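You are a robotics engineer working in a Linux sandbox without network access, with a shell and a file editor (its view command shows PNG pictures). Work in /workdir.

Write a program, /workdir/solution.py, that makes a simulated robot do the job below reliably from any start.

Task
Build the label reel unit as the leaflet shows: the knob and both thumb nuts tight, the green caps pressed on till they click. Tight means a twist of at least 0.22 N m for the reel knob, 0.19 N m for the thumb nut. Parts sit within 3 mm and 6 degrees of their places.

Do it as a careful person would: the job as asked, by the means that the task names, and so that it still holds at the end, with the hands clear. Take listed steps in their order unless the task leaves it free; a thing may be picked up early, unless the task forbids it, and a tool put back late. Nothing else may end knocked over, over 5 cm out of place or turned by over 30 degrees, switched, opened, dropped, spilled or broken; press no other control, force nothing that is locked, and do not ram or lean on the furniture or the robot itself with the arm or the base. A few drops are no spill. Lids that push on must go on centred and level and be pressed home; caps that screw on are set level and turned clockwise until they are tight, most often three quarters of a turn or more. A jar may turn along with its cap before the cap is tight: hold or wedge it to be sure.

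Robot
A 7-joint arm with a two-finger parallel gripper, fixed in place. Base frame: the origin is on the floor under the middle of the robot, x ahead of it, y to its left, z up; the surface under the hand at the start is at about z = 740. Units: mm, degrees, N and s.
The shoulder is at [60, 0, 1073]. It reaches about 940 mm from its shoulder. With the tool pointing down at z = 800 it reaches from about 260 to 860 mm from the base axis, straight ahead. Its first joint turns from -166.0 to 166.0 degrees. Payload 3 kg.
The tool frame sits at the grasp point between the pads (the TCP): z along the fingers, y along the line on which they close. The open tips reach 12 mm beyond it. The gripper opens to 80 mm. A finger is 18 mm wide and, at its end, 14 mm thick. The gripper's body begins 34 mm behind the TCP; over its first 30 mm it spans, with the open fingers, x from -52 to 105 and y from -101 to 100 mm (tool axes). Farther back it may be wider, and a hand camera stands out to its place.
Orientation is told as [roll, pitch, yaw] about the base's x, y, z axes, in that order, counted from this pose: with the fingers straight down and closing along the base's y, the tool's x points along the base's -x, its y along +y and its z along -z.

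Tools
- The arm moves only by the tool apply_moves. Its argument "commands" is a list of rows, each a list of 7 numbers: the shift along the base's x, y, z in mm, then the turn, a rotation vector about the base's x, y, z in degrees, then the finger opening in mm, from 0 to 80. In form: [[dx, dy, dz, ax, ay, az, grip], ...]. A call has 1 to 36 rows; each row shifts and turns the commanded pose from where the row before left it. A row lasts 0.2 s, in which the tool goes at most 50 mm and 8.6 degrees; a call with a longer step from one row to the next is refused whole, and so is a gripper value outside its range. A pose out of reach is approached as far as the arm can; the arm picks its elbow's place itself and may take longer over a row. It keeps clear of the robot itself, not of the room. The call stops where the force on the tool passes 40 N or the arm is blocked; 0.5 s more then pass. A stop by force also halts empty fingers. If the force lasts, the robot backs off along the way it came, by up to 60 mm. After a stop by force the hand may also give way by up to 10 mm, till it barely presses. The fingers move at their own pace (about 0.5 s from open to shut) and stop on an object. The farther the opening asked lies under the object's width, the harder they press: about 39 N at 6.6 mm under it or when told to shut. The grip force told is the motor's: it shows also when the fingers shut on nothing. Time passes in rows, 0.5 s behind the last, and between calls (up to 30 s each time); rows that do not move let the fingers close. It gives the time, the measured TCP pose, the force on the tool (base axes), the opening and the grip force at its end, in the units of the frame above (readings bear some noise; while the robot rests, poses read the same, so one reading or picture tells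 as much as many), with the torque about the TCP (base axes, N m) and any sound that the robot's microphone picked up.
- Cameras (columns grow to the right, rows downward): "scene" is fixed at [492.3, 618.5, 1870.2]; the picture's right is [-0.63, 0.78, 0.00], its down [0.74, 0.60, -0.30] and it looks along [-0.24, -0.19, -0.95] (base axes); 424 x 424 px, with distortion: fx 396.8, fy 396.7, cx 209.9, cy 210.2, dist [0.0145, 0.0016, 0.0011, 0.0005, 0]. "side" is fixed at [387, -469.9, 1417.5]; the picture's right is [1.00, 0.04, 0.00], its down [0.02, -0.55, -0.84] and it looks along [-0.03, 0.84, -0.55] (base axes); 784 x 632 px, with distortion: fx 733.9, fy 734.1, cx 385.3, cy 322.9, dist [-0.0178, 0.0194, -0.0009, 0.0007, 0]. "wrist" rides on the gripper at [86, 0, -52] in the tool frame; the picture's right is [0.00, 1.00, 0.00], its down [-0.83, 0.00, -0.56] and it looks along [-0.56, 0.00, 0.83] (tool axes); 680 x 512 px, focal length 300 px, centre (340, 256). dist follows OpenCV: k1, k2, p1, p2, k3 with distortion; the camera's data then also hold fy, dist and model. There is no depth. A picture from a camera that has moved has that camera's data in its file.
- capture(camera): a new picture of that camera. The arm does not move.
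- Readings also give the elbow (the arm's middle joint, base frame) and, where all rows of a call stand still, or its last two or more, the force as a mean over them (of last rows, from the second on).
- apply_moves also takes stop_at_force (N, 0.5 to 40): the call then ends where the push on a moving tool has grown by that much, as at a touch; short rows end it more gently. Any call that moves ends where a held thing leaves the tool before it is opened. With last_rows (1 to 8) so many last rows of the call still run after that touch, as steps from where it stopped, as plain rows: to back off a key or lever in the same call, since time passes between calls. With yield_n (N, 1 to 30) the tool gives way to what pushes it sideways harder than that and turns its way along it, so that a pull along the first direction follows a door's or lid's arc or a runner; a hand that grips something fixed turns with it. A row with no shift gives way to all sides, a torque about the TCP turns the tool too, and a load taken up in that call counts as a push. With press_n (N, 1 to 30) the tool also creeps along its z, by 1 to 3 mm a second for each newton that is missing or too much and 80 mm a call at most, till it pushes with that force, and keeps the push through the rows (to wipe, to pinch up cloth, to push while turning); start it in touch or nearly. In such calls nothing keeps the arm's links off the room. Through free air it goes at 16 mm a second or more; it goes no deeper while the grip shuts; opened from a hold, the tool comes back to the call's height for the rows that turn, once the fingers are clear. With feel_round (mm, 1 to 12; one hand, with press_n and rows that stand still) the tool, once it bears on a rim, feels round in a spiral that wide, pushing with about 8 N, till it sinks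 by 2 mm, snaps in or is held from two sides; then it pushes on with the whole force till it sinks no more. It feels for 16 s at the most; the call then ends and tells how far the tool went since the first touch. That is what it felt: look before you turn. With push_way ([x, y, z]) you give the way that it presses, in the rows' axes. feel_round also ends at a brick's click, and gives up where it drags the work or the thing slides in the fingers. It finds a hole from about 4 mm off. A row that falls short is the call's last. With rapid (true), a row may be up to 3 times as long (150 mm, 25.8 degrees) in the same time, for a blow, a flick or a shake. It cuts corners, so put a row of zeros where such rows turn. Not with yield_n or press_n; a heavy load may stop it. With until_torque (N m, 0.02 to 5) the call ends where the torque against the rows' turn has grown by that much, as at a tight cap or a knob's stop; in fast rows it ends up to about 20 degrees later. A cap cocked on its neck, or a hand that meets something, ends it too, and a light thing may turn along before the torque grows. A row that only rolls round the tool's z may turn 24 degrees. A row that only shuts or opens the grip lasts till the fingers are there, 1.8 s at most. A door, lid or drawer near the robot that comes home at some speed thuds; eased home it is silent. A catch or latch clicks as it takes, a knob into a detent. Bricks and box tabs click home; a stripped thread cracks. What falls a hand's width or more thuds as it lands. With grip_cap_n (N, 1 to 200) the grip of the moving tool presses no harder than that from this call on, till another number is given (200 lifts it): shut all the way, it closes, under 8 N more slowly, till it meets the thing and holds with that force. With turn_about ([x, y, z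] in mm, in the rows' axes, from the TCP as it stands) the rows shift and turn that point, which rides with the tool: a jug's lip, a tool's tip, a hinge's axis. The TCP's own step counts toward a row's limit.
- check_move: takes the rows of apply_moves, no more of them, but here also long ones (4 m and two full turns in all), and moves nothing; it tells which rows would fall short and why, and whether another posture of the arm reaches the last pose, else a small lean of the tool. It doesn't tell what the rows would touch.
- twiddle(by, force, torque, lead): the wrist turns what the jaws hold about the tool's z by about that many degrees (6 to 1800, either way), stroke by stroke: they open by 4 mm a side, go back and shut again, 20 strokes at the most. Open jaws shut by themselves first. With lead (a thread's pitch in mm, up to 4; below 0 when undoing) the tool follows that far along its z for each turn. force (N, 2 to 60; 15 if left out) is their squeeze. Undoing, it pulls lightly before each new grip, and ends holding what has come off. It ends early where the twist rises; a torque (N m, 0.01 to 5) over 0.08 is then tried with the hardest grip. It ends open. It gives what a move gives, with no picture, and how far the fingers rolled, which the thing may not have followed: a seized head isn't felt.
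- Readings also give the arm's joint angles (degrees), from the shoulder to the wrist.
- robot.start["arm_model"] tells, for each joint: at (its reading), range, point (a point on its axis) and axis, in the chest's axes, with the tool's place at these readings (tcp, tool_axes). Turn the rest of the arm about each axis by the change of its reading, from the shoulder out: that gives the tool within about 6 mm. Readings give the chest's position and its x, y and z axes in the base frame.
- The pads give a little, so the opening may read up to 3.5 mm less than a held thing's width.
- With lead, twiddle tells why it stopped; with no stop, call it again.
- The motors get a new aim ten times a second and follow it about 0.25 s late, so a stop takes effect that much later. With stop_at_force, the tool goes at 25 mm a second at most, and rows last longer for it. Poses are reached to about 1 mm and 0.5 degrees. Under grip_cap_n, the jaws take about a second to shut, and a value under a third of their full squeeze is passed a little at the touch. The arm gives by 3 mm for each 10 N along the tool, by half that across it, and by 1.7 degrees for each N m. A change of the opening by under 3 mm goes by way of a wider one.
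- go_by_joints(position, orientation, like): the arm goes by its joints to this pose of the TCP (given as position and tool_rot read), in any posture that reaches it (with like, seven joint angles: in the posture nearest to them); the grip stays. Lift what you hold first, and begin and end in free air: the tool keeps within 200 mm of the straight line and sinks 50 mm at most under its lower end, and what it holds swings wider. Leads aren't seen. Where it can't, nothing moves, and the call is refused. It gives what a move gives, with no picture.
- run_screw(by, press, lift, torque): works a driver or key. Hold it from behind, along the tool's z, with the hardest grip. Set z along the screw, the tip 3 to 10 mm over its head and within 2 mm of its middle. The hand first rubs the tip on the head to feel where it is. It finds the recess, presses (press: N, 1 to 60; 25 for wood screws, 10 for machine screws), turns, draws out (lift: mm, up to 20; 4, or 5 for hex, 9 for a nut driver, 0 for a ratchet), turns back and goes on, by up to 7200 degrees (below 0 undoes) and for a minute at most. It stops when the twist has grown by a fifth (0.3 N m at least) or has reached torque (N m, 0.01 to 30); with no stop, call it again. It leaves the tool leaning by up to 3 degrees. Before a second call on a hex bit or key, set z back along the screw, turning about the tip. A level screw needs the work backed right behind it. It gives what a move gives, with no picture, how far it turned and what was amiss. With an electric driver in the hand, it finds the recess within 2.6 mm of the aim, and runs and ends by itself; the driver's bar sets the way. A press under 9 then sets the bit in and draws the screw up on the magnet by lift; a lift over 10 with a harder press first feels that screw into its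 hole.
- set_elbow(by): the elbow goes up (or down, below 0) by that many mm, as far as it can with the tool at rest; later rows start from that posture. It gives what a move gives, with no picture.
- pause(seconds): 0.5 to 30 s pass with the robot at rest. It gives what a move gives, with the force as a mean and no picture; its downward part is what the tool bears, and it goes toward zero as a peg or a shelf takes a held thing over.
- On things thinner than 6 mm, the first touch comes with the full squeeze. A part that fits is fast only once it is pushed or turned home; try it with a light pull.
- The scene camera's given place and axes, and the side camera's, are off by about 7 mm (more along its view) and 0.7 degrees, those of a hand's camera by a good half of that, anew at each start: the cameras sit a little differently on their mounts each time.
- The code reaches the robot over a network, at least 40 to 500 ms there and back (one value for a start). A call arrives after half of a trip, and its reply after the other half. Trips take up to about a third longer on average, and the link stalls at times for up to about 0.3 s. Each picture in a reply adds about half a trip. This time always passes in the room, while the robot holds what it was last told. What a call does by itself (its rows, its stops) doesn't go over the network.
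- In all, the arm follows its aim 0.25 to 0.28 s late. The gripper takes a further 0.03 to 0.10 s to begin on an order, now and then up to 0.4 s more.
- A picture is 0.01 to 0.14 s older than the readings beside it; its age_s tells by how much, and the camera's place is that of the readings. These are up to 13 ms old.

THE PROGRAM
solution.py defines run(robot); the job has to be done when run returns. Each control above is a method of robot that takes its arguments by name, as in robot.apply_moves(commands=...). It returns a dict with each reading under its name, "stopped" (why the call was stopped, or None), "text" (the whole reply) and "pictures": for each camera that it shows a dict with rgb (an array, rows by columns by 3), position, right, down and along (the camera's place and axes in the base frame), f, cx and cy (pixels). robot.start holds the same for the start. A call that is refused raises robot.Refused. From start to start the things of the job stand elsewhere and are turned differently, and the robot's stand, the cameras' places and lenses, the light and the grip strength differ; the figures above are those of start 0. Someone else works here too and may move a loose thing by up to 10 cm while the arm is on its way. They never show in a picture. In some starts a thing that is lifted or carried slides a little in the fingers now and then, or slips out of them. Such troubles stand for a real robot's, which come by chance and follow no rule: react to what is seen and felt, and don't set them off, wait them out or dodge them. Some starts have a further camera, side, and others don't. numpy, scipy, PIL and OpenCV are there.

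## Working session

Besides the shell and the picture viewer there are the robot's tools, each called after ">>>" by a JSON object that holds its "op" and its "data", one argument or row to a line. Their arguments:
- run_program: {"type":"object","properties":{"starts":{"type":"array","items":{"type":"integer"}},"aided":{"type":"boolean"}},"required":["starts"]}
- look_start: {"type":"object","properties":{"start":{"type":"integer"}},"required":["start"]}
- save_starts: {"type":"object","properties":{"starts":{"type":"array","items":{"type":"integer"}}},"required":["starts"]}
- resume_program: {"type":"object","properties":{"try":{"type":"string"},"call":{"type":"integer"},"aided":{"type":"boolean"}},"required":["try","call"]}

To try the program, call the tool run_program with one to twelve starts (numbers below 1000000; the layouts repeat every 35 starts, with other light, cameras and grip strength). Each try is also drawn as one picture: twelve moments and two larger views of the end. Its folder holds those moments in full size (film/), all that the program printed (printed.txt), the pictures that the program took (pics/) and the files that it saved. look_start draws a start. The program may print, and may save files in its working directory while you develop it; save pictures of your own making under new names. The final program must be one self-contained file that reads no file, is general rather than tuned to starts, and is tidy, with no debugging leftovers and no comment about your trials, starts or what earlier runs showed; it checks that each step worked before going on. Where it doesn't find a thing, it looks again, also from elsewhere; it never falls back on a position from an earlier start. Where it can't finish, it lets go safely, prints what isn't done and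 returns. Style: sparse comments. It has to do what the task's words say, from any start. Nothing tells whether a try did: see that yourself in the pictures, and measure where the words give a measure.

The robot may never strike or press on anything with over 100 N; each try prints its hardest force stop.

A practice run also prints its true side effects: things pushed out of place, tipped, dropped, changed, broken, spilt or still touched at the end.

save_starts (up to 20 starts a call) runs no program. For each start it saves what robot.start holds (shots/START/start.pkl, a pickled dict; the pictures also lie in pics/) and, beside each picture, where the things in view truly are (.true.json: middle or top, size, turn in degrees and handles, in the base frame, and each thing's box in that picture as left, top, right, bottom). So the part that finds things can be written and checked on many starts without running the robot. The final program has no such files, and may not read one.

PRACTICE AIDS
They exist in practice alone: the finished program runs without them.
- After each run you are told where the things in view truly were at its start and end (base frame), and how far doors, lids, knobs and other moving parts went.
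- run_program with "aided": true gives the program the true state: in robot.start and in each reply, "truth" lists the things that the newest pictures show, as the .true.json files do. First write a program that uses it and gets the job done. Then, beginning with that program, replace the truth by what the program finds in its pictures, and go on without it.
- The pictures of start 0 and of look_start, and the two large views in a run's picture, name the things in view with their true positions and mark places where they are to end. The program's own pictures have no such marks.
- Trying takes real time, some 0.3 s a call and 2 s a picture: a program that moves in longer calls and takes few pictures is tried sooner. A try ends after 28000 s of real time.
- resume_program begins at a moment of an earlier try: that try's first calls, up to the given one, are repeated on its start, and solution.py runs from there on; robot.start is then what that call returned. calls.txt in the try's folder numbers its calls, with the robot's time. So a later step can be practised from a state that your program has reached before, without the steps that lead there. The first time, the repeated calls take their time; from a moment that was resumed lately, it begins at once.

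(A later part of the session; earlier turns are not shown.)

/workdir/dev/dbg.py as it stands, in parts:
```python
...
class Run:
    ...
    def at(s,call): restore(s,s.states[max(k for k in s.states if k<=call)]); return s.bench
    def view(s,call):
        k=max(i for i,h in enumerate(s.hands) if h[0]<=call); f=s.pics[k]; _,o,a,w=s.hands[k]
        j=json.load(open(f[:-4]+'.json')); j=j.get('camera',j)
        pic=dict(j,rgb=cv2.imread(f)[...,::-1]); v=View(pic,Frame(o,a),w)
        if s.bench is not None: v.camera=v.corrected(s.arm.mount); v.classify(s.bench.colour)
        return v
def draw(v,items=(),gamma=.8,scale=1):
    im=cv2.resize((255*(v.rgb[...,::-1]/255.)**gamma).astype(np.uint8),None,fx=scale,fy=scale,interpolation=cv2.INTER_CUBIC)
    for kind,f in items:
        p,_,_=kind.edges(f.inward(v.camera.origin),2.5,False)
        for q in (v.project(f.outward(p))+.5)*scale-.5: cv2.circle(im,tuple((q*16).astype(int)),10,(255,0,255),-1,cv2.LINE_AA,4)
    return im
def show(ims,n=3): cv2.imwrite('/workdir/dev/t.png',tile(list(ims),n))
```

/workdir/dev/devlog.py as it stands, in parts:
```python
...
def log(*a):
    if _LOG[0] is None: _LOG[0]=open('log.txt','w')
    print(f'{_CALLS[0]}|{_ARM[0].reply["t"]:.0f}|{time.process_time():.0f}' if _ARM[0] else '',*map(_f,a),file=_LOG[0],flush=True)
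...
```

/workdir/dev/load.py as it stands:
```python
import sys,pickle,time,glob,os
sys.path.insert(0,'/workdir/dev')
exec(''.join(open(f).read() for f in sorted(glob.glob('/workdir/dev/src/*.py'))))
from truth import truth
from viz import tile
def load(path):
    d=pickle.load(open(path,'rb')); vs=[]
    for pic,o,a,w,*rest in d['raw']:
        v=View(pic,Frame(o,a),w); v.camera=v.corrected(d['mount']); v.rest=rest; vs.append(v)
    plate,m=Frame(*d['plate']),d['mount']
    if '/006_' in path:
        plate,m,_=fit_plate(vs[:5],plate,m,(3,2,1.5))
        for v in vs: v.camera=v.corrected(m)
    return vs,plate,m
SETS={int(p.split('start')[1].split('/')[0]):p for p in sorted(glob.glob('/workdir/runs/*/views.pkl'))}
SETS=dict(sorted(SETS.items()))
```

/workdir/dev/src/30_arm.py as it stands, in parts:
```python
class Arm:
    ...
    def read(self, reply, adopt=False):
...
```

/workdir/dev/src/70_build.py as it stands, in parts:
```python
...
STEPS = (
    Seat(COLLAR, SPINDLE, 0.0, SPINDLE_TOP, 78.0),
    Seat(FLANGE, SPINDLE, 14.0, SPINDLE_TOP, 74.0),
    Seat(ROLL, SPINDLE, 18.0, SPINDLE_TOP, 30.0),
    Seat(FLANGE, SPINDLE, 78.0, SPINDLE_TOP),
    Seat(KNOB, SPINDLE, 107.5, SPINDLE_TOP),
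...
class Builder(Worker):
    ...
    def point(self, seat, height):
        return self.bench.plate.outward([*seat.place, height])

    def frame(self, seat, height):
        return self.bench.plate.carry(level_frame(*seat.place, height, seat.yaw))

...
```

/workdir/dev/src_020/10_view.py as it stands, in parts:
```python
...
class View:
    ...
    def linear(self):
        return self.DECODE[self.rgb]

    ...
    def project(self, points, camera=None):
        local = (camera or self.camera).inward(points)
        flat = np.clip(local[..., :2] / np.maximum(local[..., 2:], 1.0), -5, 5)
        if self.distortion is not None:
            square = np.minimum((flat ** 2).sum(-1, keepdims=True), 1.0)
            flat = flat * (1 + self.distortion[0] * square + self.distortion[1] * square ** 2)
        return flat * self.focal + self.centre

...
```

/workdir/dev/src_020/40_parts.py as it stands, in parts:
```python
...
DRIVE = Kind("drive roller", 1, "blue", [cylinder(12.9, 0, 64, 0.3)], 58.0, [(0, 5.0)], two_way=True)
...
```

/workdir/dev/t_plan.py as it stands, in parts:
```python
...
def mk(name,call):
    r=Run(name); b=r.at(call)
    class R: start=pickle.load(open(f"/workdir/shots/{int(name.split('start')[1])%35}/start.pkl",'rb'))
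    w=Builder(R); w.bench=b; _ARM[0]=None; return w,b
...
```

```bash
cd /workdir/dev/src && cat 55_grasp.py
```

```text
Grasp = collections.namedtuple("Grasp", "cost pose opening")
NO_GRASP = Grasp(np.inf, None, None)


def pose_for(held, point, yaw):
    """The hand pose that stands the held part upright on point."""
    pitch = np.degrees(np.arctan2(held.axes[0, 2], -held.axes[2, 2]))
    return hand_pose(point - hand_axes(yaw, pitch) @ held.origin, yaw, pitch)


def any_hold(held):
    return True


def is_level(held):
    """Whether the part stands straight between the pads, on the tool's axis."""
    return held.axes[2, 2] < -np.cos(np.radians(4)) and abs(held.origin[0]) < 2.5


def in_hand(part, hand):
    """The part's frame in the hand once the pads have squared it, with its symmetries taken out."""
    kind, held = part.kind, hand.locate(part.frame)
    axes = kind.squared(held.axes, np.array([0.0, 1.0, 0.0]))
    if abs(axes[1, 2]) < 0.5:
        spin = 90 - bearing(axes[1])
        axes = axes @ turn("z", -spin if kind.round else round(spin / 90) % 2 * 90 - spin)
    if kind.two_way and axes[2, 2] > 0:
        axes = axes @ turn("y", 180)
    return kind.about(held.outward(kind.middle) * [1, 0, 1], axes)


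def seen_hold(kind, held, view):
    """The part's place in the hand as the view shows it; it stays as it was unless the view clearly says otherwise."""
    hand, frame = view.hand, view.hand.carry(held)
    freedom = np.zeros((3, 6))
    freedom[:2, :3] = hand.axes.T[[0, 2]] * 0.5
    freedom[2, 3:] = hand.axes[:, 1]
    slides = [-slide * UP for slide in (0, 4, 8, 12, 16)] + [side * hand.axes[:, 0] for side in (-10, -5, 5, 10)]
    fits = [fit_edges(kind, Frame(frame.origin + slide, frame.axes), [view], 4 * freedom, (10, 6, 3, 1.5)) for slide in slides]
    moved, share = max(fits, key=lambda fit: fit[1])
    _, unmoved = fit_edges(kind, frame, [view], freedom, (3, 2, 1.5))
    log("  hold", unmoved, hand.locate(moved).origin - held.origin, angle_between(moved.axes[:, 2], frame.axes[:, 2]), share, "SLID" * int(share > unmoved + 0.17))  #dev
    return hand.locate(moved) if share > unmoved + 0.17 else held


def landing(kind, held):
    """How to put the held part down as nearly upright as can be: (cost, the hand's pitch, the TCP's height)."""
    pitches = np.arange(-60.0, 65.0, 2.0)
    ups = np.stack([np.sin(np.radians(pitches)), 0 * pitches, -np.cos(np.radians(pitches))], axis=1)
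    part, fingers, body = (-(points @ ups.T).min(0) for points in (held.outward(kind.corners), *hand_points(0)))
    heights = np.max([part, fingers + 1.5, body + 4.5], axis=0)
    ups = ups @ held.axes
    faces = kind.face(ups)
    tilts = angle_between(faces, ups)
    costs = 60 * (1 - faces[:, 2]) + np.minimum(tilts / 4 + tilts ** 2 / 30, 35) + 1.5 * (heights - part) + np.abs(pitches) / 20
    best = np.argmin(costs + 100 * (tilts > 27))
    return costs[best], pitches[best], heights[best]


class Planner:
    """Works out how the hand can get at things."""
    ROOM_COSTS = {0: np.inf, 2: 13, 4: 5, 8: 1.5, 14: 0}

    def __init__(self, arm):
        self.arm = arm

    def room(self, relief, pose, opening):
        """The sideways margin that the hand keeps as it comes straight down to pose; 0 if it would touch."""
        fingers, body = map(hand_frame(pose).outward, hand_points(round(opening)))
        wrist = self.arm.shoulder + self.arm.wrist(pose)
        body = np.concatenate([body, wrist + 70 * circle(12) - 30 * UP, wrist + 35 * circle(6) - 70 * UP])
        best = 0
        for margin, wider in ((2, 3), (4, 7), (8, 11), (14, 17)):
            if relief.clearance(fingers, margin) < 1.5 or relief.clearance(body, wider) < 2 + margin / 3:
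                break
            best = margin
        return best

    def poses(self, part, relief, cramped):
        """Hand poses round the part, with their costs and skews; in a cramped place also canted and off-centre ones."""
        kind, frame, solid = part.kind, part.frame, part.kind.solids[-1]
        if part.upright:
            anchors = [(frame.outward((kind.hold + extra) * UP), extra) for extra in (0.0, 2.0, 4.5)]
        else:
            inset = min(9.0, (solid.high - solid.low) / 2)
            levels = {solid.low + inset, solid.high - inset, (solid.low + solid.high) / 2}
            anchors = [(frame.outward(level * UP) + rise * UP, rise / 3) for level in levels for rise in (3, 6, 9)]
        offsets = (0,) if not cramped else np.arange(-52, 53, 13) if kind is BAR else (0, 3.5, -3.5, 7, -7)
        level_axis = frame.axes[:, 2 if kind.round else np.argmin(np.abs(frame.axes[2]))]
        yaws = np.arange(0, 360, 7.5) + (0 if kind.round and part.upright else bearing(level_axis))
        angles = np.array(list(itertools.product(yaws, np.arange(-35, 51, 5.0), (0, 5, -5, 10, -10) if cramped else (0,))))
        axes = hand_axes(*angles.T)
        across = axes[..., 1] @ frame.axes
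        skews = angle_between(across, kind.face(across))
        fit = (skews < 13 + angle_between(frame.axes[2], kind.face(frame.axes[2])) / 2) & (kind.width(across) < 68)
        angles, axes, skews = angles[fit], axes[fit], skews[fit]
        ahead = unit(np.cross(axes[..., 1], UP)) if kind.round else frame.axes[:, 0] * [1, 1, 0]
        samples = np.concatenate([points[::9] for points in hand_points(round(kind.width(across).min() + 5))])
        spine = frame.outward(np.arange(solid.low + 1, solid.high - 1)[-25:, None] * UP)
        found = []
        for (anchor, extra), offset in itertools.product(anchors, offsets if fit.any() else ()):
            poses = np.hstack([anchor + offset * ahead + 0 * angles, angles])
            costs = extra + abs(offset) / (8 if kind is BAR else 1.5) + skews / 1.5 + np.abs(angles[:, 1]) / 6
            costs += np.abs(self.arm.roll(poses)) / 60
            costs += sum(8 * (np.abs(wrap(angles[:, 0] - failed[3])) < 20) for failed in part.failed_grasps)
            good = self.arm.reaches(poses) & (np.abs((anchor - part.middle) @ axes[..., 1].T) < 4 + 40 * part.upright)
            if kind.round and part.upright:
                x, _, z = np.moveaxis((spine - poses[:, None, :3]) @ axes, -1, 0)
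                good &= ((np.abs(x) < 8) & (z < 11)).sum(1) > 3 + kind.radius / 60 * np.abs(angles[:, 2])
            good[good] = relief.clearance(poses[good, None, :3] + samples @ axes[good].transpose(0, 2, 1), 2) > 1.5
            found += zip(costs[good], poses[good], skews[good])
        return sorted(found, key=lambda entry: entry[0])

    def plan(self, part, suits, relief, thorough=True):
        """The best grasp; one that does not suit the part's seat costs more, as the part must be put down again."""
        kind, best = part.kind, NO_GRASP
        for cramped in (False, True):
            if cramped and (not thorough or best.cost < (18 if part.upright else np.inf)):
                break
            weighed = 0
            for cost, pose, skew in self.poses(part, relief, cramped):
                if cost >= best.cost or cramped and weighed > 300:
                    break
                hand = hand_frame(pose)
                width = kind.width(hand.axes[:, 1] @ part.frame.axes) + skew / 3
                openings = [(extra + self.ROOM_COSTS[self.room(relief, pose, opening)], opening)
                            for extra, opening in ((0, min(width + 16, 80)), (4, width + 8), (11, width + 5))]
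                extra, opening = min(openings)
                if cost + extra >= best.cost:
                    continue
                held, weighed = in_hand(part, hand), weighed + 1
                if held.outward(kind.corners)[:, 2].min() > -31:
                    cost += extra + (0 if suits(held) else 12 + landing(kind, held)[0])
                    cost += 3 * relief.hides(part.middle[None], hand.outward(LENS) + 40 * UP)[0]
                    best = min(best, Grasp(cost, pose, opening), key=lambda grasp: grasp.cost)
        return best

    def parking(self, bench, part, held, suits, away_from=None):
        """Where to put the held part down so that it can be taken better: (the hand's pose, the part's frame), or None."""
        arm, kind, relief = self.arm, part.kind, bench.relief(part)
        for finished in bench.unit:
            relief.add_part(*finished)
        _, pitch, height = landing(kind, held)
        spots = bench.plate.outward(ground_grid((-355, -205), (445, 150), 25.0, -PLATE_HEIGHT).reshape(-1, 3))
        spots = spots[(relief.under(spots, int(min(kind.radius, 20)) + 20) < bench.z + 1) & (np.abs(arm.radius(spots) - 560) < 190)]
        crowding = 6 * (relief.under(spots, 70) > bench.z + 10) + np.linalg.norm(spots - arm.hand.origin, axis=1) / 50
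        if away_from is not None:
            crowding += 20 * (np.linalg.norm(spots - away_from, axis=1) < 170)
        options, roll = [], arm.roll(arm.pose)
        for index in np.argsort(crowding):
            for change in (0, 45, -45, 90, -90, 135, -135, 180):
                yaw = arm.azimuth(spots[index]) + roll + change
                axes = hand_axes(yaw, pitch)
                pose = hand_pose([*(spots[index] - axes @ held.outward(kind.middle))[:2], bench.z + height], yaw, pitch)
                frame = kind.resting(spots[index], kind.squared(axes @ held.axes, UP))
                skin = frame.outward(kind.skin)
                if (relief.under(skin, 14) > bench.z + 1).any() or not bench.covers(2 * skin - spots[index]).all():
                    continue
                margin = arm.reaches(pose) and self.room(relief, raised(pose, pose[2] + 4), arm.width + 14)
                if margin >= 4:
                    grasp = self.plan(Part(kind, frame), suits, relief, thorough=False)
                    options.append((min(grasp.cost, 300) + crowding[index] + 3 * (margin < 8), pose, frame))
                    if grasp.cost < 4 or kind.round and frame.axes[2, 2] > 0.9:
                        break
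            least = min((option[0] for option in options), default=np.inf)
            if least < crowding[index] + 4 or len(options) >= (12 if least < 300 else 60):
                break
        return min(options, key=lambda option: option[0])[1:] if options else None

    def shove(self, bench, part, suits):
        """How to push the part to where it can be gripped: (starting pose, way, length), or None."""
        kind, frame, relief, crowded = part.kind, part.frame, bench.relief(part), bench.relief()
        skin, floor = frame.outward(kind.skin), bench.floor(part.middle[None])[0]
        pushes = collections.defaultdict(list)
        for angle in frame.yaw + np.arange(0, 360, 45 if kind.round else 90):
            way = turn("z", angle)[:, 0]
            back = ((part.middle - skin) @ way).max() + 10 * (part.middle[2] > floor + 13)
            for aside, pitch, turned in itertools.product((0, 3, -3, 6, -6), sorted(np.arange(-30, 31, 2.5), key=abs), (90, -90, 0, 180)):
                places = [part.middle - (back + gap) * way + aside * np.cross(UP, way) for gap in (22, 13)]
                poses = (hand_pose([*place[:2], floor + 18 + abs(pitch) / 10], angle + turned, pitch) for place in places)
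                pushes[angle] += itertools.islice((pose for pose in poses if self.room(crowded, pose, 0) and self.arm.reaches(pose)), 1)
        for length, angle in itertools.product(range(15, 330, 15), pushes):
            step = length * turn("z", angle)[:, 0]
            if (relief.under(skin + step, 2) > floor + 1).any() or not bench.covers(part.middle + step + 40 * unit(step)):
                pushes[angle] = []
            pushes[angle] = [pose for pose in pushes[angle]
                             if self.arm.reaches(pose + [*step, 0, 0, 0]) and self.room(relief, pose + [*step, 0, 0, 0], 0)]
            if pushes[angle] and self.plan(Part(kind, Frame(frame.origin + step, frame.axes)), suits, relief, False).pose is not None:
                return pushes[angle][0], unit(step), length + 20
        return None
```

```bash
cd /workdir/dev/src && cat 60_worker.py
```

```text
class Worker:
    """Finds, takes and carries parts without touching anything else."""
    SURVEY = ((-270, 130), (-270, -110), (50, -170), (330, -110), (330, 140), (30, 150))
    SQUEEZE = 30.0

    def __init__(self, robot):
        self.robot, self.arm = robot, Arm(robot)
        self.planner = Planner(self.arm)
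        self.bench = self.part = self.held = self.taken_at = None

    def move(self, frames):
        stop = self.arm.follow(frames)
        if stop:
            raise Trouble(f"the arm was stopped on its way ({stop})")

    def outline(self):
        """Points of the hand and of what it holds, in the tool frame."""
        points = hand_points(round(self.arm.width if self.part else max(self.arm.width, self.arm.grip)))
        return np.concatenate([*points, self.held.outward(self.part.kind.skin)] if self.part else points)

    def travel(self, goal):
        for _ in range(3):
            self.move(self.route(goal))
            if self.arm.is_at(hand_frame(goal)):
                return
            log("  NOT THERE", self.arm.hand.origin - goal[:3], self.arm.reply["joint angles"])  #dev
            self.arm.aim = self.arm.hand
        raise Trouble("the arm does not reach its goal")

    def route(self, goal):
        """Frames that lead straight up as far as needed, over, and straight down to goal."""
        arm, start = self.arm, self.arm.pose
        path = arm.arc(start, goal)
        if self.bench is not None:
            relief, outline = self.bench.relief(self.part), self.outline()
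            relief.raise_to(self.bench.z + 60)
            for height in np.arange(min(start[2], goal[2]), 1200, 12):
                first, last = raised(start, max(start[2], height)), raised(goal, max(goal[2], height))
                path = [first] + arm.arc(first, last)
                if all(relief.clearance(hand_frame(pose).outward(outline), 30) > 24 for pose in path):
                    break
        frames = [hand_frame(pose) for pose in path]
        frames = arm.line(arm.aim, frames[0], 30) + frames + arm.line(frames[-1], hand_frame(goal), 25)
        return frames + frames[-1:]

    def look_at(self, target, distance=280, roll=0, pitch=25):
        pose = self.arm.viewpoint(target, distance, roll, pitch)
        if self.bench is not None:
            relief, outline = self.bench.relief(self.part), self.outline()
            while relief.clearance(hand_frame(pose).outward(outline), 30) < 20:
                distance += 20
                pose = self.arm.viewpoint(target, distance, roll, pitch)
        self.travel(pose)
        self.arm.raise_elbow()
        return self.arm.look()

    def find_plate(self):
        """Finds the plate, and sets the wrist camera right by views of it from all sides."""
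        arm = self.arm
        views = [View(picture, arm.hand if name == "wrist" else None)
                 for name, picture in self.robot.start["pictures"].items()]
        guesses = sorted((match_plate(view, (200, 0), 750, 6.0, 6) for view in views), key=lambda guess: -guess[0])
        places = [plate.origin for score, plate in guesses if score > 0.4]
        places += [np.array([*(arm.shoulder + 600 * turn("z", azimuth)[:, 0])[:2], BENCH_Z]) for azimuth in (60, 25, -10, 95)]
        for place in places:
            score, plate = match_plate(self.look_at(place, 420, 0, 30), place, 250, 4.0, 3)
            if score < 0.5:
                continue
            views = [self.look_at(plate.origin, 380, 0, 30)]
            _, plate = match_plate(views[0], plate.origin, 30, 2.5, 2)
            plate, _, share = fit_plate(views, plate, arm.mount, (5, 3))
            log("plate", score, share)  #dev
            if share < 0.3:
                continue
            for sight in ((270, -70, 12), (250, 0, 0), (260, 80, 30), (260, 170, 8)):
                views.append(self.look_at(plate.origin + 15 * UP, *sight))
            fits = []
            for shift in [np.zeros(3), *5 * circle(6)]:
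                fits.append(fit_plate(views, Frame(plate.origin + shift, plate.axes), arm.mount, (12, 8, 8, 5, 3, 2)))
                if fits[-1][2] > 0.72:
                    break
            plate, mount, share = fit_plate(views, *max(fits, key=lambda fit: fit[2])[:2], (2, 1.5))
            self.travel(arm.viewpoint(plate.origin, 380, 90, 20))
            log("plate", plate.origin, plate.yaw, "mount", mount, share)  #dev
            if share > 0.55:
                arm.mount = mount
                return plate, views
        raise Trouble("the base plate was not found")

    def scan(self, plate, again=0):
        """Views of the whole bench; each further scan looks from other places."""
        shift = 50 * min(again, 1) * turn("z", 100 * again)[:, 0]
        return [self.look_at(plate.outward(np.add([x, y, -PLATE_HEIGHT], shift)), 400 if y > 145 else 350, 0, 25)
                for x, y in self.SURVEY]

    def survey(self):
        plate, views = self.find_plate()
        views += self.scan(plate)
        bench = self.bench = Bench(plate, views)
        wanted = [kind for kind in KINDS for _ in range(kind.count)]
        for again in range(3):
            if again:
                views = self.classified(self.scan(plate, again)) + views[:5]
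            for kind in list(wanted):
                frame = bench.find(kind, views)
                if frame is not None:
                    bench.parts.append(Part(kind, frame))
                    wanted.remove(kind)
            if not wanted:
                return bench.add_clutter()
        for kind in wanted:
            bench.parts.append(Part(kind, Frame(plate.origin - 100 * UP, plate.axes)))
            bench.parts[-1].missing = True

    def classified(self, views):
        for view in views:
            view.classify(self.bench.colour)
        return views

    def examine(self, part):
        """Looks at the part from three sides to see how it lies; gives the views."""
        sights = ((220, -75, -5), (220, 110, 0), (230, 0, 20))
        views = self.classified([self.look_at(part.middle, *sight) for sight in sights])
        sure, frame = self.bench.identify(part, views)
        found = sure < 0.8 and self.bench.find(part.kind, views, (part.middle, 100), part, 0.4)
        if found:
            part.frame = found
            sure, frame = max((sure, frame), self.bench.identify(part, views), key=lambda entry: entry[0])
        log("  examined", sure, frame.outward(part.kind.middle), "axis", frame.axes[:, 2] * 10, told(self.arm, part.kind, frame))  #dev
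        if part.convinced(sure, 0.7):
            part.frame = frame
        part.doubtful = part.missing
        return views

    def recover(self, part):
        """Looks for a missing part: round its last place first, then all over the bench."""
        views, place, bench = [], part.middle, self.bench
        for again in range(4):
            if again < 2:
                sights = (((380, 0, 25), (300, 70, 10)), ((300, -70, 10), (300, 150, 15)))[again]
                views += self.classified([self.look_at(place, *sight) for sight in sights])
            else:
                views += self.classified(self.scan(bench.plate, again))
            frame = bench.find(part.kind, views, (place, 2000), part, 0.4)
            if frame is not None:
                part.frame = frame
                views += self.examine(part)
                if not part.missing:
                    return
        raise Trouble(f"the {part.kind.name} is nowhere to be seen")

    def sight(self, part):
        """A fresh view of the part and of its neighbours."""
        for _ in range(4):
            if part.missing:
                self.recover(part)
            view, = self.examine(part)[-1:] if part.doubtful else self.classified([self.look_at(part.middle)])
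            self.bench.follow(view)
            if not part.missing and not part.doubtful:
                return view
        raise Trouble(f"the {part.kind.name} could not be made out")

    def close_look(self, part, pose, view, relief):
        """Measures the part's place from above the grasp; tells whether it is still there."""
        arm, bench, kind = self.arm, self.bench, part.kind
        outline = part.frame.outward(kind.corners)
        for lift in (40, 70, 110):
            if relief.hides(outline + UP, hand_frame(pose).outward(LENS) + lift * UP).mean() < 0.4:
                break
        self.travel(raised(pose, pose[2] + lift))
        close, = self.classified([arm.look()])
        before = part.frame
        bench.follow(close)
        if part.missing or np.linalg.norm(part.frame.origin - before.origin) > 8:
            return False
        _, seen = colour_match(kind, part.frame, [close], np.zeros((1, 3)), 2.0, relief)
        sure, frame = bench.settle(kind, part.frame, [close] if seen[0] > 0.6 else [view], relief)
        log("  near", sure, seen[0], frame.origin - before.origin, frame.origin[2] - bench.z)  #dev
        part.frame = frame
        return part.convinced(sure, 0.62)

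    def take(self, part, grasp, view):
        """Grips the part and lifts it; tells whether that worked."""
        arm, kind, planned, pose = self.arm, part.kind, part.frame, grasp.pose
        log("  plan", grasp.cost, self.bench.plate.inward(pose[:3]), "pitch", pose[4], "roll", arm.roll(pose), grasp.opening)  #dev
        arm.grip = grasp.opening
        if not self.close_look(part, pose, view, self.bench.relief(part)):
            return False
        relief, spin = self.bench.relief(part), bearing(part.frame.axes @ planned.axes[0])
        place = part.middle + turn("z", spin) @ (pose[:3] - planned.outward(kind.middle))
        pose = hand_pose(place, pose[3] + spin, *pose[4:])
        part.failed_grasps.append(pose)
        if not self.planner.room(relief, raised(pose, pose[2] + 1), grasp.opening):
            return False
        above, close = (hand_frame(raised(pose, pose[2] + lift)) for lift in (32, 5))
        self.move(arm.line(arm.aim, above, 10))
        stop = arm.follow(arm.line(above, close, 4) + arm.line(close, hand_frame(pose), 1.5), stop_at_force=7)
        if arm.hand.origin[2] < pose[2] + (2.5 if stop else 5):
            if stop:
                arm.shift(1.5 * UP)
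            arm.squeeze(self.SQUEEZE)
            width = kind.width(arm.hand.axes[:, 1] @ part.frame.axes)
            log("  grip", arm.width, "of", width, arm.reply["finger_force"], "at", arm.hand.origin - pose[:3], "j", np.round(arm.reply["joint angles"]).astype(int).tolist().__repr__())  #dev
            if -4.5 < arm.width - width < 1.5:
                self.part, self.held, arm.held_width = part, in_hand(part, arm.hand), arm.width
                part.failed_grasps, part.doubts, self.taken_at = [], 0, pose.copy()
                self.lift(relief)
                return True
            arm.set_grip(grasp.opening)
        state(self, "  MISSED")  #dev
        arm.shift(40 * UP)
        part.doubtful = True
        return False

    def lift(self, relief):
        """Lifts the part, sliding it out first if its rim lies under the plate."""
        arm, skin = self.arm, self.arm.hand.carry(self.held).outward(self.part.kind.skin) + 2 * UP
        plate = self.bench.plate

        def covered(points):
            return (np.abs(plate.inward(points)[:, :2]) < np.add(PLATE_HALF, 4)).all(1).any()

        if self.part.kind is FLANGE and covered(skin) and skin[:, 2].min() < plate.origin[2] - 8:
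            outline = arm.hand.outward(self.outline()) + 2 * UP
            ways = [(length, way) for length in range(6, 60, 4) for way in circle(24) if not covered(skin + length * way)]
            fouls = [sum((points[:, 2] < relief.under(points, 2)).sum()
                         for points in (outline + share * length * way for share in (0.5, 1.0))) + length / 10
                     for length, way in ways]
            length, way = ways[int(np.argmin(fouls))]
            log("  slide out", length, way, min(fouls))  #dev
            self.move(arm.line(arm.aim, Frame(arm.aim.origin + 2 * UP, arm.aim.axes), 2))
            arm.shift(length * way, 4, stop_at_force=8)
        self.move(arm.line(arm.aim, Frame(arm.aim.origin + 25 * UP, arm.aim.axes), 8))

    def check_hold(self):
        """Measures how the part sits in the fingers now."""
        arm, kind = self.arm, self.part.kind
        view, = self.classified([arm.look()])
        keep_hold(kind, self.held)  #dev
        self.held = seen_hold(kind, self.held, view)

    def let_go(self, gap=6.0):
        arm = self.arm
        self.part.frame = arm.hand.carry(self.held)
        self.part = self.held = arm.held_width = None
        arm.set_grip(arm.width + 2 * gap + 2)
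        arm.shift(30 * UP, 10)

    def lose(self):
        """Notes that the held part has fallen from the hand."""
        part, arm = self.part, self.arm
        log("  SLIPPED", self.bench.plate.inward(arm.hand.origin), "from", self.bench.plate.inward(part.middle))  #dev
        place = (arm.hand.origin + part.middle) / 2
        part.frame, part.missing = level_frame(*place[:2], self.bench.z, 0), True
        self.part = self.held = arm.held_width = None
        arm.grip = min(arm.width + 30, 80)
        arm.shift(30 * UP)
        arm.rest(2.0)

    def bottom(self):
        return self.arm.hand.outward(self.held.origin)

    def centre(self, point):
        """Brings the middle of the part's underside to point."""
        for tolerance in (0.5, 0.8, 1.2):
            self.arm.ease_to(Frame(self.arm.aim.origin + point - self.bottom(), self.arm.aim.axes))
            log("  centred", point - self.bottom())  #dev
            if np.linalg.norm((point - self.bottom())[:2]) < tolerance:
                break

    def lower(self, z, stride=2.0, force=7.0):
        """Lowers the part till its underside is at z or it meets something."""
        return self.arm.shift((z - self.bottom()[2]) * UP, stride, stop_at_force=force)

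    def set_down(self, suits, away_from=None):
        """Puts the held part on a free spot, turning it toward upright as far as the hand can."""
        arm, part = self.arm, self.part
        pose, frame = self.planner.parking(self.bench, part, self.held, suits, away_from) or (self.taken_at, part.frame)
        log("  set down", self.bench.plate.inward(pose[:3]), "pitch", pose[4], "roll", arm.roll(pose), "lean", angle_between(hand_frame(pose).axes @ self.held.axes[:, 2], UP))  #dev
        self.travel(raised(pose, pose[2] + 25))
        self.check_hold()
        pose[2] = max(pose[2], arm.hand.origin[2] + self.bench.z - arm.hand.carry(self.held).outward(part.kind.corners)[:, 2].min())
        if not arm.shift((pose[2] + 6 - arm.hand.origin[2]) * UP, 3, stop_at_force=7):
            arm.shift((pose[2] - 2 - arm.hand.origin[2]) * UP, 1.2, stop_at_force=5)
        part.doubtful = not part.upright or angle_between(arm.hand.axes @ self.held.axes[:, 2], UP) > 5
        log("  landed", arm.hand.origin - pose[:3], bool(arm.reply["stopped"]), np.round(arm.reply["joint angles"]).astype(int).tolist().__repr__())  #dev
        self.let_go()
        part.frame = frame

    def push(self, part, pose, way, length):
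        arm, length = self.arm, min(length, 120)
        log("  push", self.bench.plate.inward(pose[:3]), way, length, pose[4])  #dev
        arm.grip = 0.0
        self.travel(raised(pose, pose[2] + 30))
        if not arm.shift((pose[2] - arm.hand.origin[2]) * UP, 3, stop_at_force=7):
            arm.shift(length * way, 4, stop_at_force=10)
            gone = (arm.hand.origin - pose[:3]) @ way
            part.frame = Frame(part.frame.origin + max(gone - 6, 0) * way, part.frame.axes)
            arm.shift(-4 * way)
        arm.shift(40 * UP)
        part.doubtful = True

    def make_room(self, part, suits):
        """Moves a neighbour that is in the hand's way, or else pushes the part out."""
        bench, planner = self.bench, self.planner
        for other in sorted(bench.parts, key=lambda other: np.linalg.norm(other.middle - part.middle))[1:5]:
            if not other.fitted and planner.plan(part, suits, bench.relief(part, other)).pose is not None:
                view = self.sight(other)
                grasp = planner.plan(other, is_level, bench.relief(other))
                if grasp.pose is not None:
                    log("  neighbour", other.kind.name)  #dev
                    if self.take(other, grasp, view):
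                        self.set_down(is_level, part.middle)
                    return
        shove = planner.shove(bench, part, suits)
        if shove is None:
            raise Trouble(f"the hand cannot get at the {part.kind.name}")
        self.push(part, *shove)

    def fetch(self, part, suits):
        """Takes the part in a way that suits, if need be after standing it up or putting it somewhere else."""
        for _ in range(10):
            view = self.sight(part)
            grasp = self.planner.plan(part, suits, self.bench.relief(part))
            if grasp.pose is None:
                self.make_room(part, suits)
            elif self.take(part, grasp, view):
                if suits(self.held):
                    return
                self.set_down(suits)
        raise Trouble(f"the {part.kind.name} could not be taken")

    def back_off(self):
        """Lifts the hand clear and puts down what it holds."""
        arm = self.arm
        try:
            arm.aim = Frame(arm.hand.origin, hand_axes(*arm.pose[3:]))
            if self.part is None:
                arm.set_grip(max(arm.grip, arm.width + 10))
            arm.shift(50 * UP, 10)
            if self.part is not None:
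                self.set_down(is_level)
        except Slipped:
            self.lose()
```

```bash
cd /workdir/dev/src && cat 70_build.py
```

```text
class Seat:
    """A part's place on the plate. The part meets its shaft at height entry and may be let go at height release."""

    def __init__(self, kind, place, height, entry, release=None, yaw=0.0):
        self.kind, self.place, self.height, self.entry, self.yaw = kind, place, height, entry, yaw
        self.release = height if release is None else release


STEPS = (
    Seat(COLLAR, SPINDLE, 0.0, SPINDLE_TOP, 78.0),
    Seat(FLANGE, SPINDLE, 14.0, SPINDLE_TOP, 74.0),
    Seat(ROLL, SPINDLE, 18.0, SPINDLE_TOP, 30.0),
    Seat(FLANGE, SPINDLE, 78.0, SPINDLE_TOP),
    Seat(KNOB, SPINDLE, 107.5, SPINDLE_TOP),
    Seat(PRESSURE, PRESSURE_SHAFT, 2.5, SHAFT_TOP, 6.0),
    Seat(DRIVE, DRIVE_SHAFT, 2.5, SHAFT_TOP, 6.0),
    Seat(SENSOR, np.mean(PINS, axis=0), 0.0, PIN_TOP, yaw=90.0),
    *(Seat(GUIDE, place, 2.5, SHAFT_TOP, 6.0) for place in GUIDE_SHAFTS),
    *(Seat(CAP, place, 67.5, SHAFT_TOP) for place in GUIDE_SHAFTS),
    Seat(BAR, np.mean(POSTS, axis=0), POST_TOP, STUD_TOP),
    *(Seat(NUT, place, 88.0, STUD_TOP) for place in POSTS),
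)
# The threaded parts: their pitch, their height when home, and the twists in N m that they need and are given.
Thread = collections.namedtuple("Thread", "lead home needed given")
THREADS = {KNOB: Thread(1.25, 99.5, 0.22, 0.33), NUT: Thread(1.0, 82.0, 0.19, 0.29)}


class Builder(Worker):
    """Puts the parts in their places."""

    def point(self, seat, height):
        return self.bench.plate.outward([*seat.place, height])

    def frame(self, seat, height):
        return self.bench.plate.carry(level_frame(*seat.place, height, seat.yaw))

    def height(self):
        return self.bottom()[2] - self.bench.plate.origin[2]

    def approach(self, seat, held, relief):
        """The best yaw for putting the held part in its place, and how low the hand can take it; None if there is none."""
        kind, plate, room, options = seat.kind, self.bench.plate, self.planner.room, []
        opening = kind.width([0, 1, 0]) + 10
        for change in np.arange(-180, 180, 15) if kind.round else (0, 180):
            yaw = plate.yaw + seat.yaw + change
            pose = pose_for(held, self.point(seat, seat.release), yaw)
            if self.arm.reaches(pose) and self.arm.reaches(raised(pose, pose[2] + seat.entry - seat.release + 10)):
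                margin = room(relief, pose, opening)
                if margin >= 4:
                    options.append((abs(wrap(yaw - plate.yaw - 90)) / 30 - min(margin, 8), yaw))
        if not options:
            return None
        yaw, lowest = min(options)[1], seat.release
        while lowest > seat.height and room(relief, pose_for(held, self.point(seat, lowest - 2), yaw), opening) >= 4:
            lowest -= 2
        return yaw, max(lowest, seat.height)

    def suits(self, seat, part):
        """Makes the test of whether a hold will do for this seat."""
        relief, verdicts = self.bench.relief(part), {}

        def test(held):
            pitch = pose_for(held, np.zeros(3), 0.0)[4]
            if held.axes[1, 1] < 0.9 or abs(pitch) > 36 or seat.kind in (KNOB, NUT, CAP) and not is_level(held):
                return False
            key = (round(pitch / 2), *np.round(held.origin / 2))
            if key not in verdicts:
                verdicts[key] = self.approach(seat, held, relief) is not None
            return verdicts[key]

        return test

    def insert(self, seat):
        """Lowers the held part on to its shaft, feeling for the way where it catches."""
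        arm, base, held = self.arm, self.bench.plate.origin[2], None
        for _ in range(2):
            if self.held is not held:
                held = self.held
                way = self.approach(seat, held, self.bench.relief(self.part))
                if way is None or not self.suits(seat, self.part)(held):
                    raise Trouble(f"the {seat.kind.name} has shifted in the fingers")
                self.travel(pose_for(held, self.point(seat, seat.entry + 24), way[0]))
                self.check_hold()
        self.centre(self.point(seat, seat.entry + 6))
        lowest = way[1]
        lands = lowest <= seat.height
        for attempt in range(5):
            stop = self.lower(base + lowest - 3 * lands, 2.0 if self.height() > seat.entry - 25 else 3.0, 8.0)
            log("  down", self.bench.plate.inward(self.bottom()), "want", lowest, bool(stop))  #dev
            if not stop or self.height() < lowest + 2.5:
                return
            if attempt == 0 or not lands and attempt < 3:
                arm.press(7, 6, yield_n=1.5)
            else:
                arm.press(8, feel_round=4)
            log("  pressed", self.bench.plate.inward(self.bottom()))  #dev
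            if self.height() < lowest + 2.5 or attempt > 0 and self.height() < seat.entry - 30:
                return
        arm.shift((seat.entry + 15 - self.height()) * UP, 3)
        raise Trouble(f"the {seat.kind.name} does not go on")

    def height_seen(self, seat, looks):
        """The height at which pictures show the part on its shaft; None if they do not."""
        kind, views = seat.kind, []
        heights = np.arange(seat.height - 9 * (kind in THREADS) - 3, seat.entry, 1.0)
        for sight in looks:
            views += self.classified([self.look_at(self.point(seat, seat.height + kind.height / 2), *sight)
                                      if sight else self.arm.look()])
            scores, _ = colour_match(kind, self.frame(seat, 0), views, heights[:, None] * UP, 1.5)
            fits = [fit_edges(kind, self.frame(seat, start), views, np.diag([0.1, 0.1, 2.0, 0, 0, 0])[:3], (3, 2, 1.5))
                    for start in (heights[scores.argmax()], seat.height)]
            frame, share = max(fits, key=lambda fit: fit[1])
            height = self.bench.plate.inward(frame.origin)[2]
            log("  seat", seat.height, "seen", height, "share", share, "colour", np.interp(height, heights, scores))  #dev
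            if share > 0.45 and np.interp(height, heights, scores) > 0.15 + 0.3 * (kind.colour not in ("grey", "cream")):
                return height
        return None

    def reach_round(self, seat, part, height, roll=None):
        """Brings the open fingers round the part that sits on its shaft at this height."""
        arm, kind = self.arm, seat.kind
        held = Frame(kind.hold * UP, FINGERS_DOWN)
        if roll is None:
            way = self.approach(seat, held, self.bench.relief(part))
            if way is None:
                raise Trouble(f"the hand cannot get at the {kind.name}")
            pose = pose_for(held, self.point(seat, height if kind is CAP else max(height, way[1])), way[0])
        else:
            pose = pose_for(held, self.point(seat, height), arm.azimuth(self.point(seat, 0)) + roll)
        part.frame, arm.grip = self.frame(seat, height), min(kind.width([0, 1, 0]) + 14, 80)
        self.travel(raised(pose, pose[2] + 25))
        arm.shift(-25 * UP, 4, stop_at_force=7)
        for _ in range(2):
            if np.linalg.norm(pose[:3] - arm.hand.origin) > 0.9:
                arm.ease_to(Frame(arm.aim.origin + np.clip(pose[:3] - arm.hand.origin, -3, 3), arm.aim.axes))
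        return held

    def clicked(self):
        return self.arm.sounds.rfind("snap") > self.arm.sounds.rfind("pop")

    def press_home(self, seat):
        """Presses the held part down; a cap, till it clicks."""
        if seat.kind is not CAP:
            self.arm.press(8, feel_round=3)
        for force in (10, 14, 18, 22) if seat.kind is CAP else ():
            if not self.clicked():
                self.arm.press(force)
        log("  home", self.clicked(), self.height())  #dev

    def wring(self, thread):
        """Turns the part on, a little at a time, measuring its twist; tells whether it is tight."""
        arm, felt, means = self.arm, [], [0.0]
        start, opening = arm.aim, arm.grip
        arm.squeeze()
        while len(felt) < 34 and max(means) < thread.given:
            arm.spin(2.0)
            felt.append(arm.reply["moment"][2])
            means.append(sum(felt[-3:]) / 3)
        log("  wring", max(means), " ".join(f"{100 * t:.0f}" for t in felt), "|", arm.reply["finger_force"], arm.width, arm.force, arm.reply["joint angles"][6])  #dev
        arm.set_grip(opening)
        if not 0.15 < max(means) < thread.given or np.argmax(means) > len(means) - 7:
            return max(means) >= thread.given
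        # A weak grip slides round the knurl; quick turns then take the part further than slow ones.
        for _ in range(5):
            self.move([start])
            arm.squeeze()
            arm.spin(23.0, 3)
            arm.set_grip(opening)
        log("  quick turns")  #dev
        return max(means) > thread.needed

    def tighten(self, seat, part, height):
        """Screws the part down from where it sits on its thread, and proves its twist."""
        arm, thread = self.arm, THREADS[seat.kind]
        for attempt in range(6):
            self.reach_round(seat, part, height, 0)
            arm.set_grip(arm.grip, grip_cap_n=200)
            turns = 360 * (height - thread.home) / thread.lead + 720
            while turns > 90:
                reply = arm.twiddle(min(turns, 1440), thread.lead)
                state(self, "  twiddle")  #dev
                turns = 0 if reply["stopped"] else turns - max(reply["fingers rolled"], 360)
            arm.shift(30 * UP, 10)
            height = self.height_seen(seat, (None, (220, 0, 0), (220, 90, 0)))
            if height is None:
                raise Trouble(f"the {seat.kind.name} is not on its thread")
            if height < thread.home + 1.5:
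                arm.raise_elbow()
                self.reach_round(seat, part, thread.home, 50 + 10 * attempt)
                tight = self.wring(thread)
                arm.shift(30 * UP, 10)
                if tight:
                    return thread.home
        raise Trouble(f"the {seat.kind.name} does not get tight")

    def finish(self, seat, part, height):
        """Takes the part home from this height on its shaft; gives the height at which it ends."""
        if seat.kind in THREADS:
            return self.tighten(seat, part, height)
        for _ in range(3):
            if height is not None and height < seat.height + 3 and (seat.kind is not CAP or self.clicked()):
                return seat.height
            if height is None:
                break
            held = self.reach_round(seat, part, height)
            self.arm.squeeze()
            self.part, self.held = part, held
            self.press_home(seat)
            self.let_go(4)
            height = self.height_seen(seat, (None, (220, 0, 0)))
        raise Trouble(f"the {seat.kind.name} does not go home")

    def cornered(self):
        """The parts that the growing unit would put out of the hand's reach, with their seats."""
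        bench, plan = self.bench, self.planner.plan
        future, found = bench.relief(*bench.parts), []
        for seat, following in zip(STEPS, STEPS[1:] + STEPS[:1]):
            for part in bench.parts if following.kind is not seat.kind else ():
                if part.kind is seat.kind and part.upright and not part.missing and seat is not STEPS[0]:
                    later = plan(part, any_hold, future).cost
                    if later > 11 and (later == np.inf or plan(part, any_hold, bench.fixed).cost < later - 6):
                        found.append((plan(part, any_hold, bench.relief(part)).cost, part, seat))
            future.add_part(seat.kind, self.frame(seat, seat.height))
        return [entry[1:] for entry in sorted(found, key=lambda entry: entry[0])]

    def clear_the_way(self):
        """Puts cornered parts aside while the plate is still bare."""
        self.bench.unit = [(seat.kind, self.frame(seat, seat.height)) for seat in STEPS]
        for part, seat in self.cornered():
            log("== aside", part.kind.name, self.bench.plate.inward(part.middle))  #dev
            for _ in range(4):
                try:
                    self.fetch(part, any_hold)
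                    self.set_down(self.suits(seat, part))
                    break
                except Slipped:
                    self.lose()
                except Trouble:
                    log(traceback.format_exc())  #dev
                    self.back_off()
                    break

    def choose(self, seat):
        """The loose part for this seat that is easiest to take."""
        parts = [part for part in self.bench.parts if part.kind is seat.kind and not part.fitted]
        parts = [part for part in parts if not part.missing] or parts[:1]
        return min(parts, key=lambda part: len(parts) > 1
                   and self.planner.plan(part, self.suits(seat, part), self.bench.relief(part)).cost)

    def place(self, seat, part):
        """One go at putting the part on its shaft; tells whether it was let go there."""
        try:
            self.fetch(part, self.suits(seat, part))
            self.arm.sounds = ""
            self.insert(seat)
            if seat.kind is CAP:
                self.press_home(seat)
            self.let_go(4)
            return True
        except Slipped:
            over_seat = np.linalg.norm((self.bottom() - self.point(seat, 0))[:2]) < 20
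            self.lose()
            return over_seat

    def fit(self, seat):
        log("==", seat.kind.name)  #dev
        part, troubles = self.choose(seat), 0
        for _ in range(12):
            try:
                if self.place(seat, part):
                    height = self.height_seen(seat, (None, (220, 0, 0), (220, 90, 0)))
                    part.missing = height is None
                    if height is not None:
                        break
            except Trouble as trouble:
                log("  TROUBLE", trouble)  #dev
                troubles += 1
                if troubles > 2:
                    raise
                self.back_off()
                part.doubtful = True
        else:
            raise Trouble(f"the {seat.kind.name} does not stay on")
        part.frame, part.fitted = self.frame(seat, self.finish(seat, part, height)), True
        snapshot(self)  #dev


def run(robot):
    robot = Counted(robot)  #dev
    builder, done = Builder(robot), 0
    try:
        builder.survey()
        snapshot(builder)  #dev
        builder.clear_the_way()
        for seat in STEPS:
            builder.fit(seat)
            done += 1
        builder.arm.shift(60 * UP)
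        log("ALL DONE")  #dev
    except (Trouble, robot.Refused) as trouble:
        log(traceback.format_exc())  #dev
        print(f"Stopped: {trouble}. Not done: " + ", ".join(seat.kind.name for seat in STEPS[done:]))
        with contextlib.suppress(Trouble, robot.Refused):
            builder.back_off()
```

```bash
cd /workdir && cat dev/lg.sh dev/dbg.py dev/devlog.py dev/t_plan.py; ls runs/023_start20; grep -n "" runs/023_start20/log.txt | sed -n '/== drive/,$p' | cut -c1-220 | head -80
```

```text
#!/bin/bash
# lg.sh RUN [from-pattern]
for d in /workdir/runs/$1*; do echo "#### $d"; sed -n "/${2:-==}/,\$p" $d/log.txt | grep -v '^ *[~^]*$' | cut -c1-${W:-200}; done
exec(open('/workdir/dev/load.py').read()); exec(open('/workdir/dev/devlog.py').read())
import json
np.set_printoptions(suppress=True,linewidth=200,precision=2)
def log(*a): print(*map(_f,a))
_s=open('/workdir/dev/x3.py').read(); exec(_s[:_s.index('def put(')])
class Run:
    def __init__(s,name,state=None):
        s.dir=glob.glob(f'/workdir/runs/{name}*')[0]; s.hands=pickle.load(open(s.dir+'/hands.pkl','rb'))
        s.pics=sorted(glob.glob(s.dir+'/pics/*_wrist.png'),key=lambda f:int(os.path.basename(f).split('_')[0]))[1:]
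        s.states={int(os.path.basename(f)[5:-4]):f for f in glob.glob(s.dir+'/state*.pkl')}
        s.arm=type('A',(),{})(); s.bench=None
        if s.states: restore(s,s.states[min(s.states)])
    def at(s,call): restore(s,s.states[max(k for k in s.states if k<=call)]); return s.bench
    def view(s,call):
        k=max(i for i,h in enumerate(s.hands) if h[0]<=call); f=s.pics[k]; _,o,a,w=s.hands[k]
        j=json.load(open(f[:-4]+'.json')); j=j.get('camera',j)
        pic=dict(j,rgb=cv2.imread(f)[...,::-1]); v=View(pic,Frame(o,a),w)
        if s.bench is not None: v.camera=v.corrected(s.arm.mount); v.classify(s.bench.colour)
        return v
def draw(v,items=(),gamma=.8,scale=1):
    im=cv2.resize((255*(v.rgb[...,::-1]/255.)**gamma).astype(np.uint8),None,fx=scale,fy=scale,interpolation=cv2.INTER_CUBIC)
    for kind,f in items:
        p,_,_=kind.edges(f.inward(v.camera.origin),2.5,False)
        for q in (v.project(f.outward(p))+.5)*scale-.5: cv2.circle(im,tuple((q*16).astype(int)),10,(255,0,255),-1,cv2.LINE_AA,4)
    return im
def show(ims,n=3): cv2.imwrite('/workdir/dev/t.png',tile(list(ims),n))
import pickle,time,traceback
_LOG=[None]; _ARM=[None]; _CALLS=[0]
def _f(x):
    if isinstance(x,(np.ndarray,list,tuple)) and len(x) and not isinstance(x[0],str): return '['+' '.join(f'{v:.1f}' for v in np.ravel(x))+']'
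    if isinstance(x,(float,np.floating)): return f'{x:.2f}'
    return str(x)
def log(*a):
    if _LOG[0] is None: _LOG[0]=open('log.txt','w')
    print(f'{_CALLS[0]}|{_ARM[0].reply["t"]:.0f}|{time.process_time():.0f}' if _ARM[0] else '',*map(_f,a),file=_LOG[0],flush=True)
def state(job,tag):
    r=job.arm.reply
    known=('stopped','text','t','position','tool_rot','force','moment','width','finger_force','joint angles','elbow','chest position','chest axes','pictures','mean force','truth',"joints allow a turn about the tool's z of",'stops so far')
    log(tag,'tcp',job.bench.plate.inward(job.arm.hand.origin),'F',job.arm.force,'Mz',r['moment'][2],'w',r['width'],r['finger_force'],(r['stopped'] or '')[:70],*[f'{k}:{r[k]}'[:200] for k in r if k not in known and not k.startswith('stopped in')])
class Counted:
    def __init__(s,robot): s._r=robot; s.start=robot.start; s.Refused=robot.Refused
    def __getattr__(s,n):
        f=getattr(s._r,n)
        def g(**k):
            _CALLS[0]+=1; return f(**k)
        return g
_VIEWS=[]
def keep(view):
    _VIEWS.append((_CALLS[0],view.hand.origin,view.hand.axes,view.opening))
    pickle.dump(_VIEWS,open('hands.pkl','wb'))
def snapshot(job):
    b=job.bench
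    pickle.dump(dict(plate=(b.plate.origin,b.plate.axes),mount=job.arm.mount,colour=b.colour,heights=b.fixed.heights.astype(np.float16),top=b.top,bare=b.bare.astype(np.float16),
      parts=[(p.kind.name,p.frame.origin,p.frame.axes,p.fitted) for p in b.parts]),open(f'state{_CALLS[0]}.pkl','wb'))
_HOLDS=[]
def keep_hold(kind,held):
    _HOLDS.append((_CALLS[0],kind.name,held.origin.copy(),held.axes.copy())); pickle.dump(_HOLDS,open('holds.pkl','wb'))
def told(arm,kind,frame):
    ts=[t for t in (getattr(arm,'truth',None) or []) if t['name'].endswith(kind.name)]
    if not ts: return ''
    t=min(ts,key=lambda t:np.linalg.norm(frame.outward(kind.middle)-t['centre']))
    return f"TRUE err {_f(frame.outward(kind.middle)-t['centre'])} tilt {t.get('tilt')} vs {angle_between(frame.axes[:,2],UP):.0f}"
exec(open('/workdir/dev/dbg.py').read())
import pickle
def mk(name,call):
    r=Run(name); b=r.at(call)
    class R: start=pickle.load(open(f"/workdir/shots/{int(name.split('start')[1])%35}/start.pkl",'rb'))
    w=Builder(R); w.bench=b; _ARM[0]=None; return w,b
if __name__=='__main__':
  for c in (37,352):
   w,b=mk('015_start4',c); seat=STEPS[12]; part=w.choose(seat); t=time.time()
   print(w.planner.plan(part,w.suits(seat,part),b.relief(part)),time.time()-t)
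   print(b.plate.inward(part.middle)); s=w.planner.shove(b,part,w.suits(seat,part)); print(s and (b.plate.inward(s[0][:3]),s[0][3]-b.plate.yaw,s[0][4],s[1]@b.plate.axes,s[2]),time.time()-t)
  w,b=mk('015_start1',37)
  for seat in STEPS:
    part=w.choose(seat); t=time.time(); kind=seat.kind; su=w.suits(seat,part); g=w.planner.plan(part,su,b.relief(part)); out=f'{kind.name:16} {g.cost:.1f} {time.time()-t:.1f}s'
    for lean,h in ((90,'x'),(90,'y'),(180,'x'),(38,'x')):
        if h=='y' and kind is not SENSOR or lean==38 and kind not in (KNOB,NUT) or lean==180 and kind.two_way or kind is FLANGE: continue
        p=Part(kind,kind.resting(b.plate.outward([-20,-170,-20]),turn('z',30)@turn(h,lean))); t=time.time(); rel=b.relief(*b.parts)
        g=w.planner.plan(p,su,rel)
        if g.pose is None: out+=f' | {lean} none'; continue
        held=in_hand(p,hand_frame(g.pose)); c,pi,hh=landing(kind,held); ax=hand_axes(0,pi)
        out+=f' | {lean}{h} c{g.cost:.0f} p{g.pose[4]:.0f}>{pi:.0f} lean{angle_between(ax@held.axes[:,2],UP):.0f} drop{hh+(held.outward(kind.corners)@ax[2]).min():.1f} {time.time()-t:.1f}s'
    print(out); part.fitted=True; part.frame=w.frame(seat,seat.height)
calls.txt
film
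film.png
hands.pkl
holds.pkl
log.txt
pics
printed.txt
solution.py
state110.pkl
state133.pkl
state155.pkl
state218.pkl
state241.pkl
state37.pkl
state88.pkl
91:241|736|57 == drive roller
92:244|744|59   plan 6.85 [368.8 206.2 38.0] pitch -25.00 roll 70.71 41.82
93:247|753|59   near 0.99 1.00 [-0.1 -0.5 0.0] -0.00
94:251|762|59   grip 25.20 of 25.82 24.70 at [0.0 -0.4 -0.1] j [15, 75, 16, 42, 10, 59, -83]
95:255|771|60   hold 0.94 [0.2 -0.0 -0.0] 0.64 0.94 
96:256|775|60   centred [-1.4 -0.2 0.2]
97:257|779|60   centred [0.5 0.6 -0.9]
98:259|790|60   down [50.6 -35.1 2.1] want 2.50 True
99:263|795|61   seat 2.50 seen 3.04 share 0.40 colour 0.07
100:266|803|61   seat 2.50 seen 2.00 share 0.52 colour 0.44
101:269|810|62   seat 2.50 seen 2.28 share 0.59 colour 0.44
102:275|824|63   find drive roller 0.00 0.36 [385.5 440.2 773.1] FALLEN
103:282|845|64   find drive roller 0.00 0.00
104:300|883|67   find drive roller 0.00 0.00
105:318|921|70   find drive roller 0.38 0.38 [387.9 418.6 792.2] 
106:318|921|70   TROUBLE the drive roller is nowhere to be seen
107:326|939|72   find drive roller 0.00 0.32 [386.3 439.8 773.1] FALLEN
108:333|961|74   find drive roller 0.00 0.00
109:351|1000|77   find drive roller 0.00 0.00
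110:362|1025|77   elbow [49.5 10.7 -36.6 115.2 5.3 81.1 -4.4] [3.1 -2.0 -0.3]
111:370|1038|80   find drive roller 0.00 0.00 [387.6 418.5 792.2] 
112:370|1038|80   TROUBLE the drive roller is nowhere to be seen
113:378|1056|81   find drive roller 0.00 0.32 [384.6 438.8 773.1] FALLEN
114:385|1078|82   find drive roller 0.00 0.00
115:403|1116|85   find drive roller 0.00 0.00
116:414|1142|86   elbow [59.4 12.2 -47.2 115.9 7.5 81.0 -6.3] [0.1 -2.9 -2.6]
117:422|1155|88   find drive roller 0.00 0.00 [386.8 419.3 792.2] 
118:422|1155|88   TROUBLE the drive roller is nowhere to be seen
119:422|1155|88 Traceback (most recent call last):
120:  File "solution.py", line 1903, in run
121:    builder.fit(seat)
122:    ~~~~~~~~~~~^^^^^^
123:  File "solution.py", line 1877, in fit
124:    if self.place(seat, part):
125:       ~~~~~~~~~~^^^^^^^^^^^^
126:  File "solution.py", line 1860, in place
127:    self.fetch(part, self.suits(seat, part))
128:    ~~~~~~~~~~^^^^^^^^^^^^^^^^^^^^^^^^^^^^^^
129:  File "solution.py", line 1584, in fetch
130:    view = self.sight(part)
131:  File "solution.py", line 1417, in sight
132:    self.recover(part)
133:    ~~~~~~~~~~~~^^^^^^
134:  File "solution.py", line 1411, in recover
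135:    raise Trouble(f"the {part.kind.name} is nowhere to be seen")
136:<run_path>.Trouble: the drive roller is nowhere to be seen
137:
```

```bash
cd /workdir/dev && cat > t_x.py <<'E'
exec(open('/workdir/dev/t_plan.py').read().split("if __name__")[0])
r=Run('023_start20'); b=r.at(263); w,_=mk('023_start20',263); w.bench=b
seat=STEPS[6]; ims=[]
for c in (263,266,269):
    v=r.view(c); ims.append(draw(v,[(DRIVE,w.frame(seat,2.5))]))
for c in (263,266,269):
    v=r.view(c); ims.append(cv2.cvtColor((v.colours['blue']*255).astype(np.uint8),cv2.COLOR_GRAY2BGR))
    p=v.project(w.point(seat,30)[None])[0].astype(int); print(v.rgb[p[1],p[0]], np.log(v.linear[p[1],p[0]]+.002)-b.colour)
show(ims)
E
python3 t_x.py
```

```text
[122 113 104] [0.62 0.13 0.32]
[38 46 85] [-1.84 -1.77 -0.12]
[64 12 14] [-0.77 -3.83 -3.32]
```

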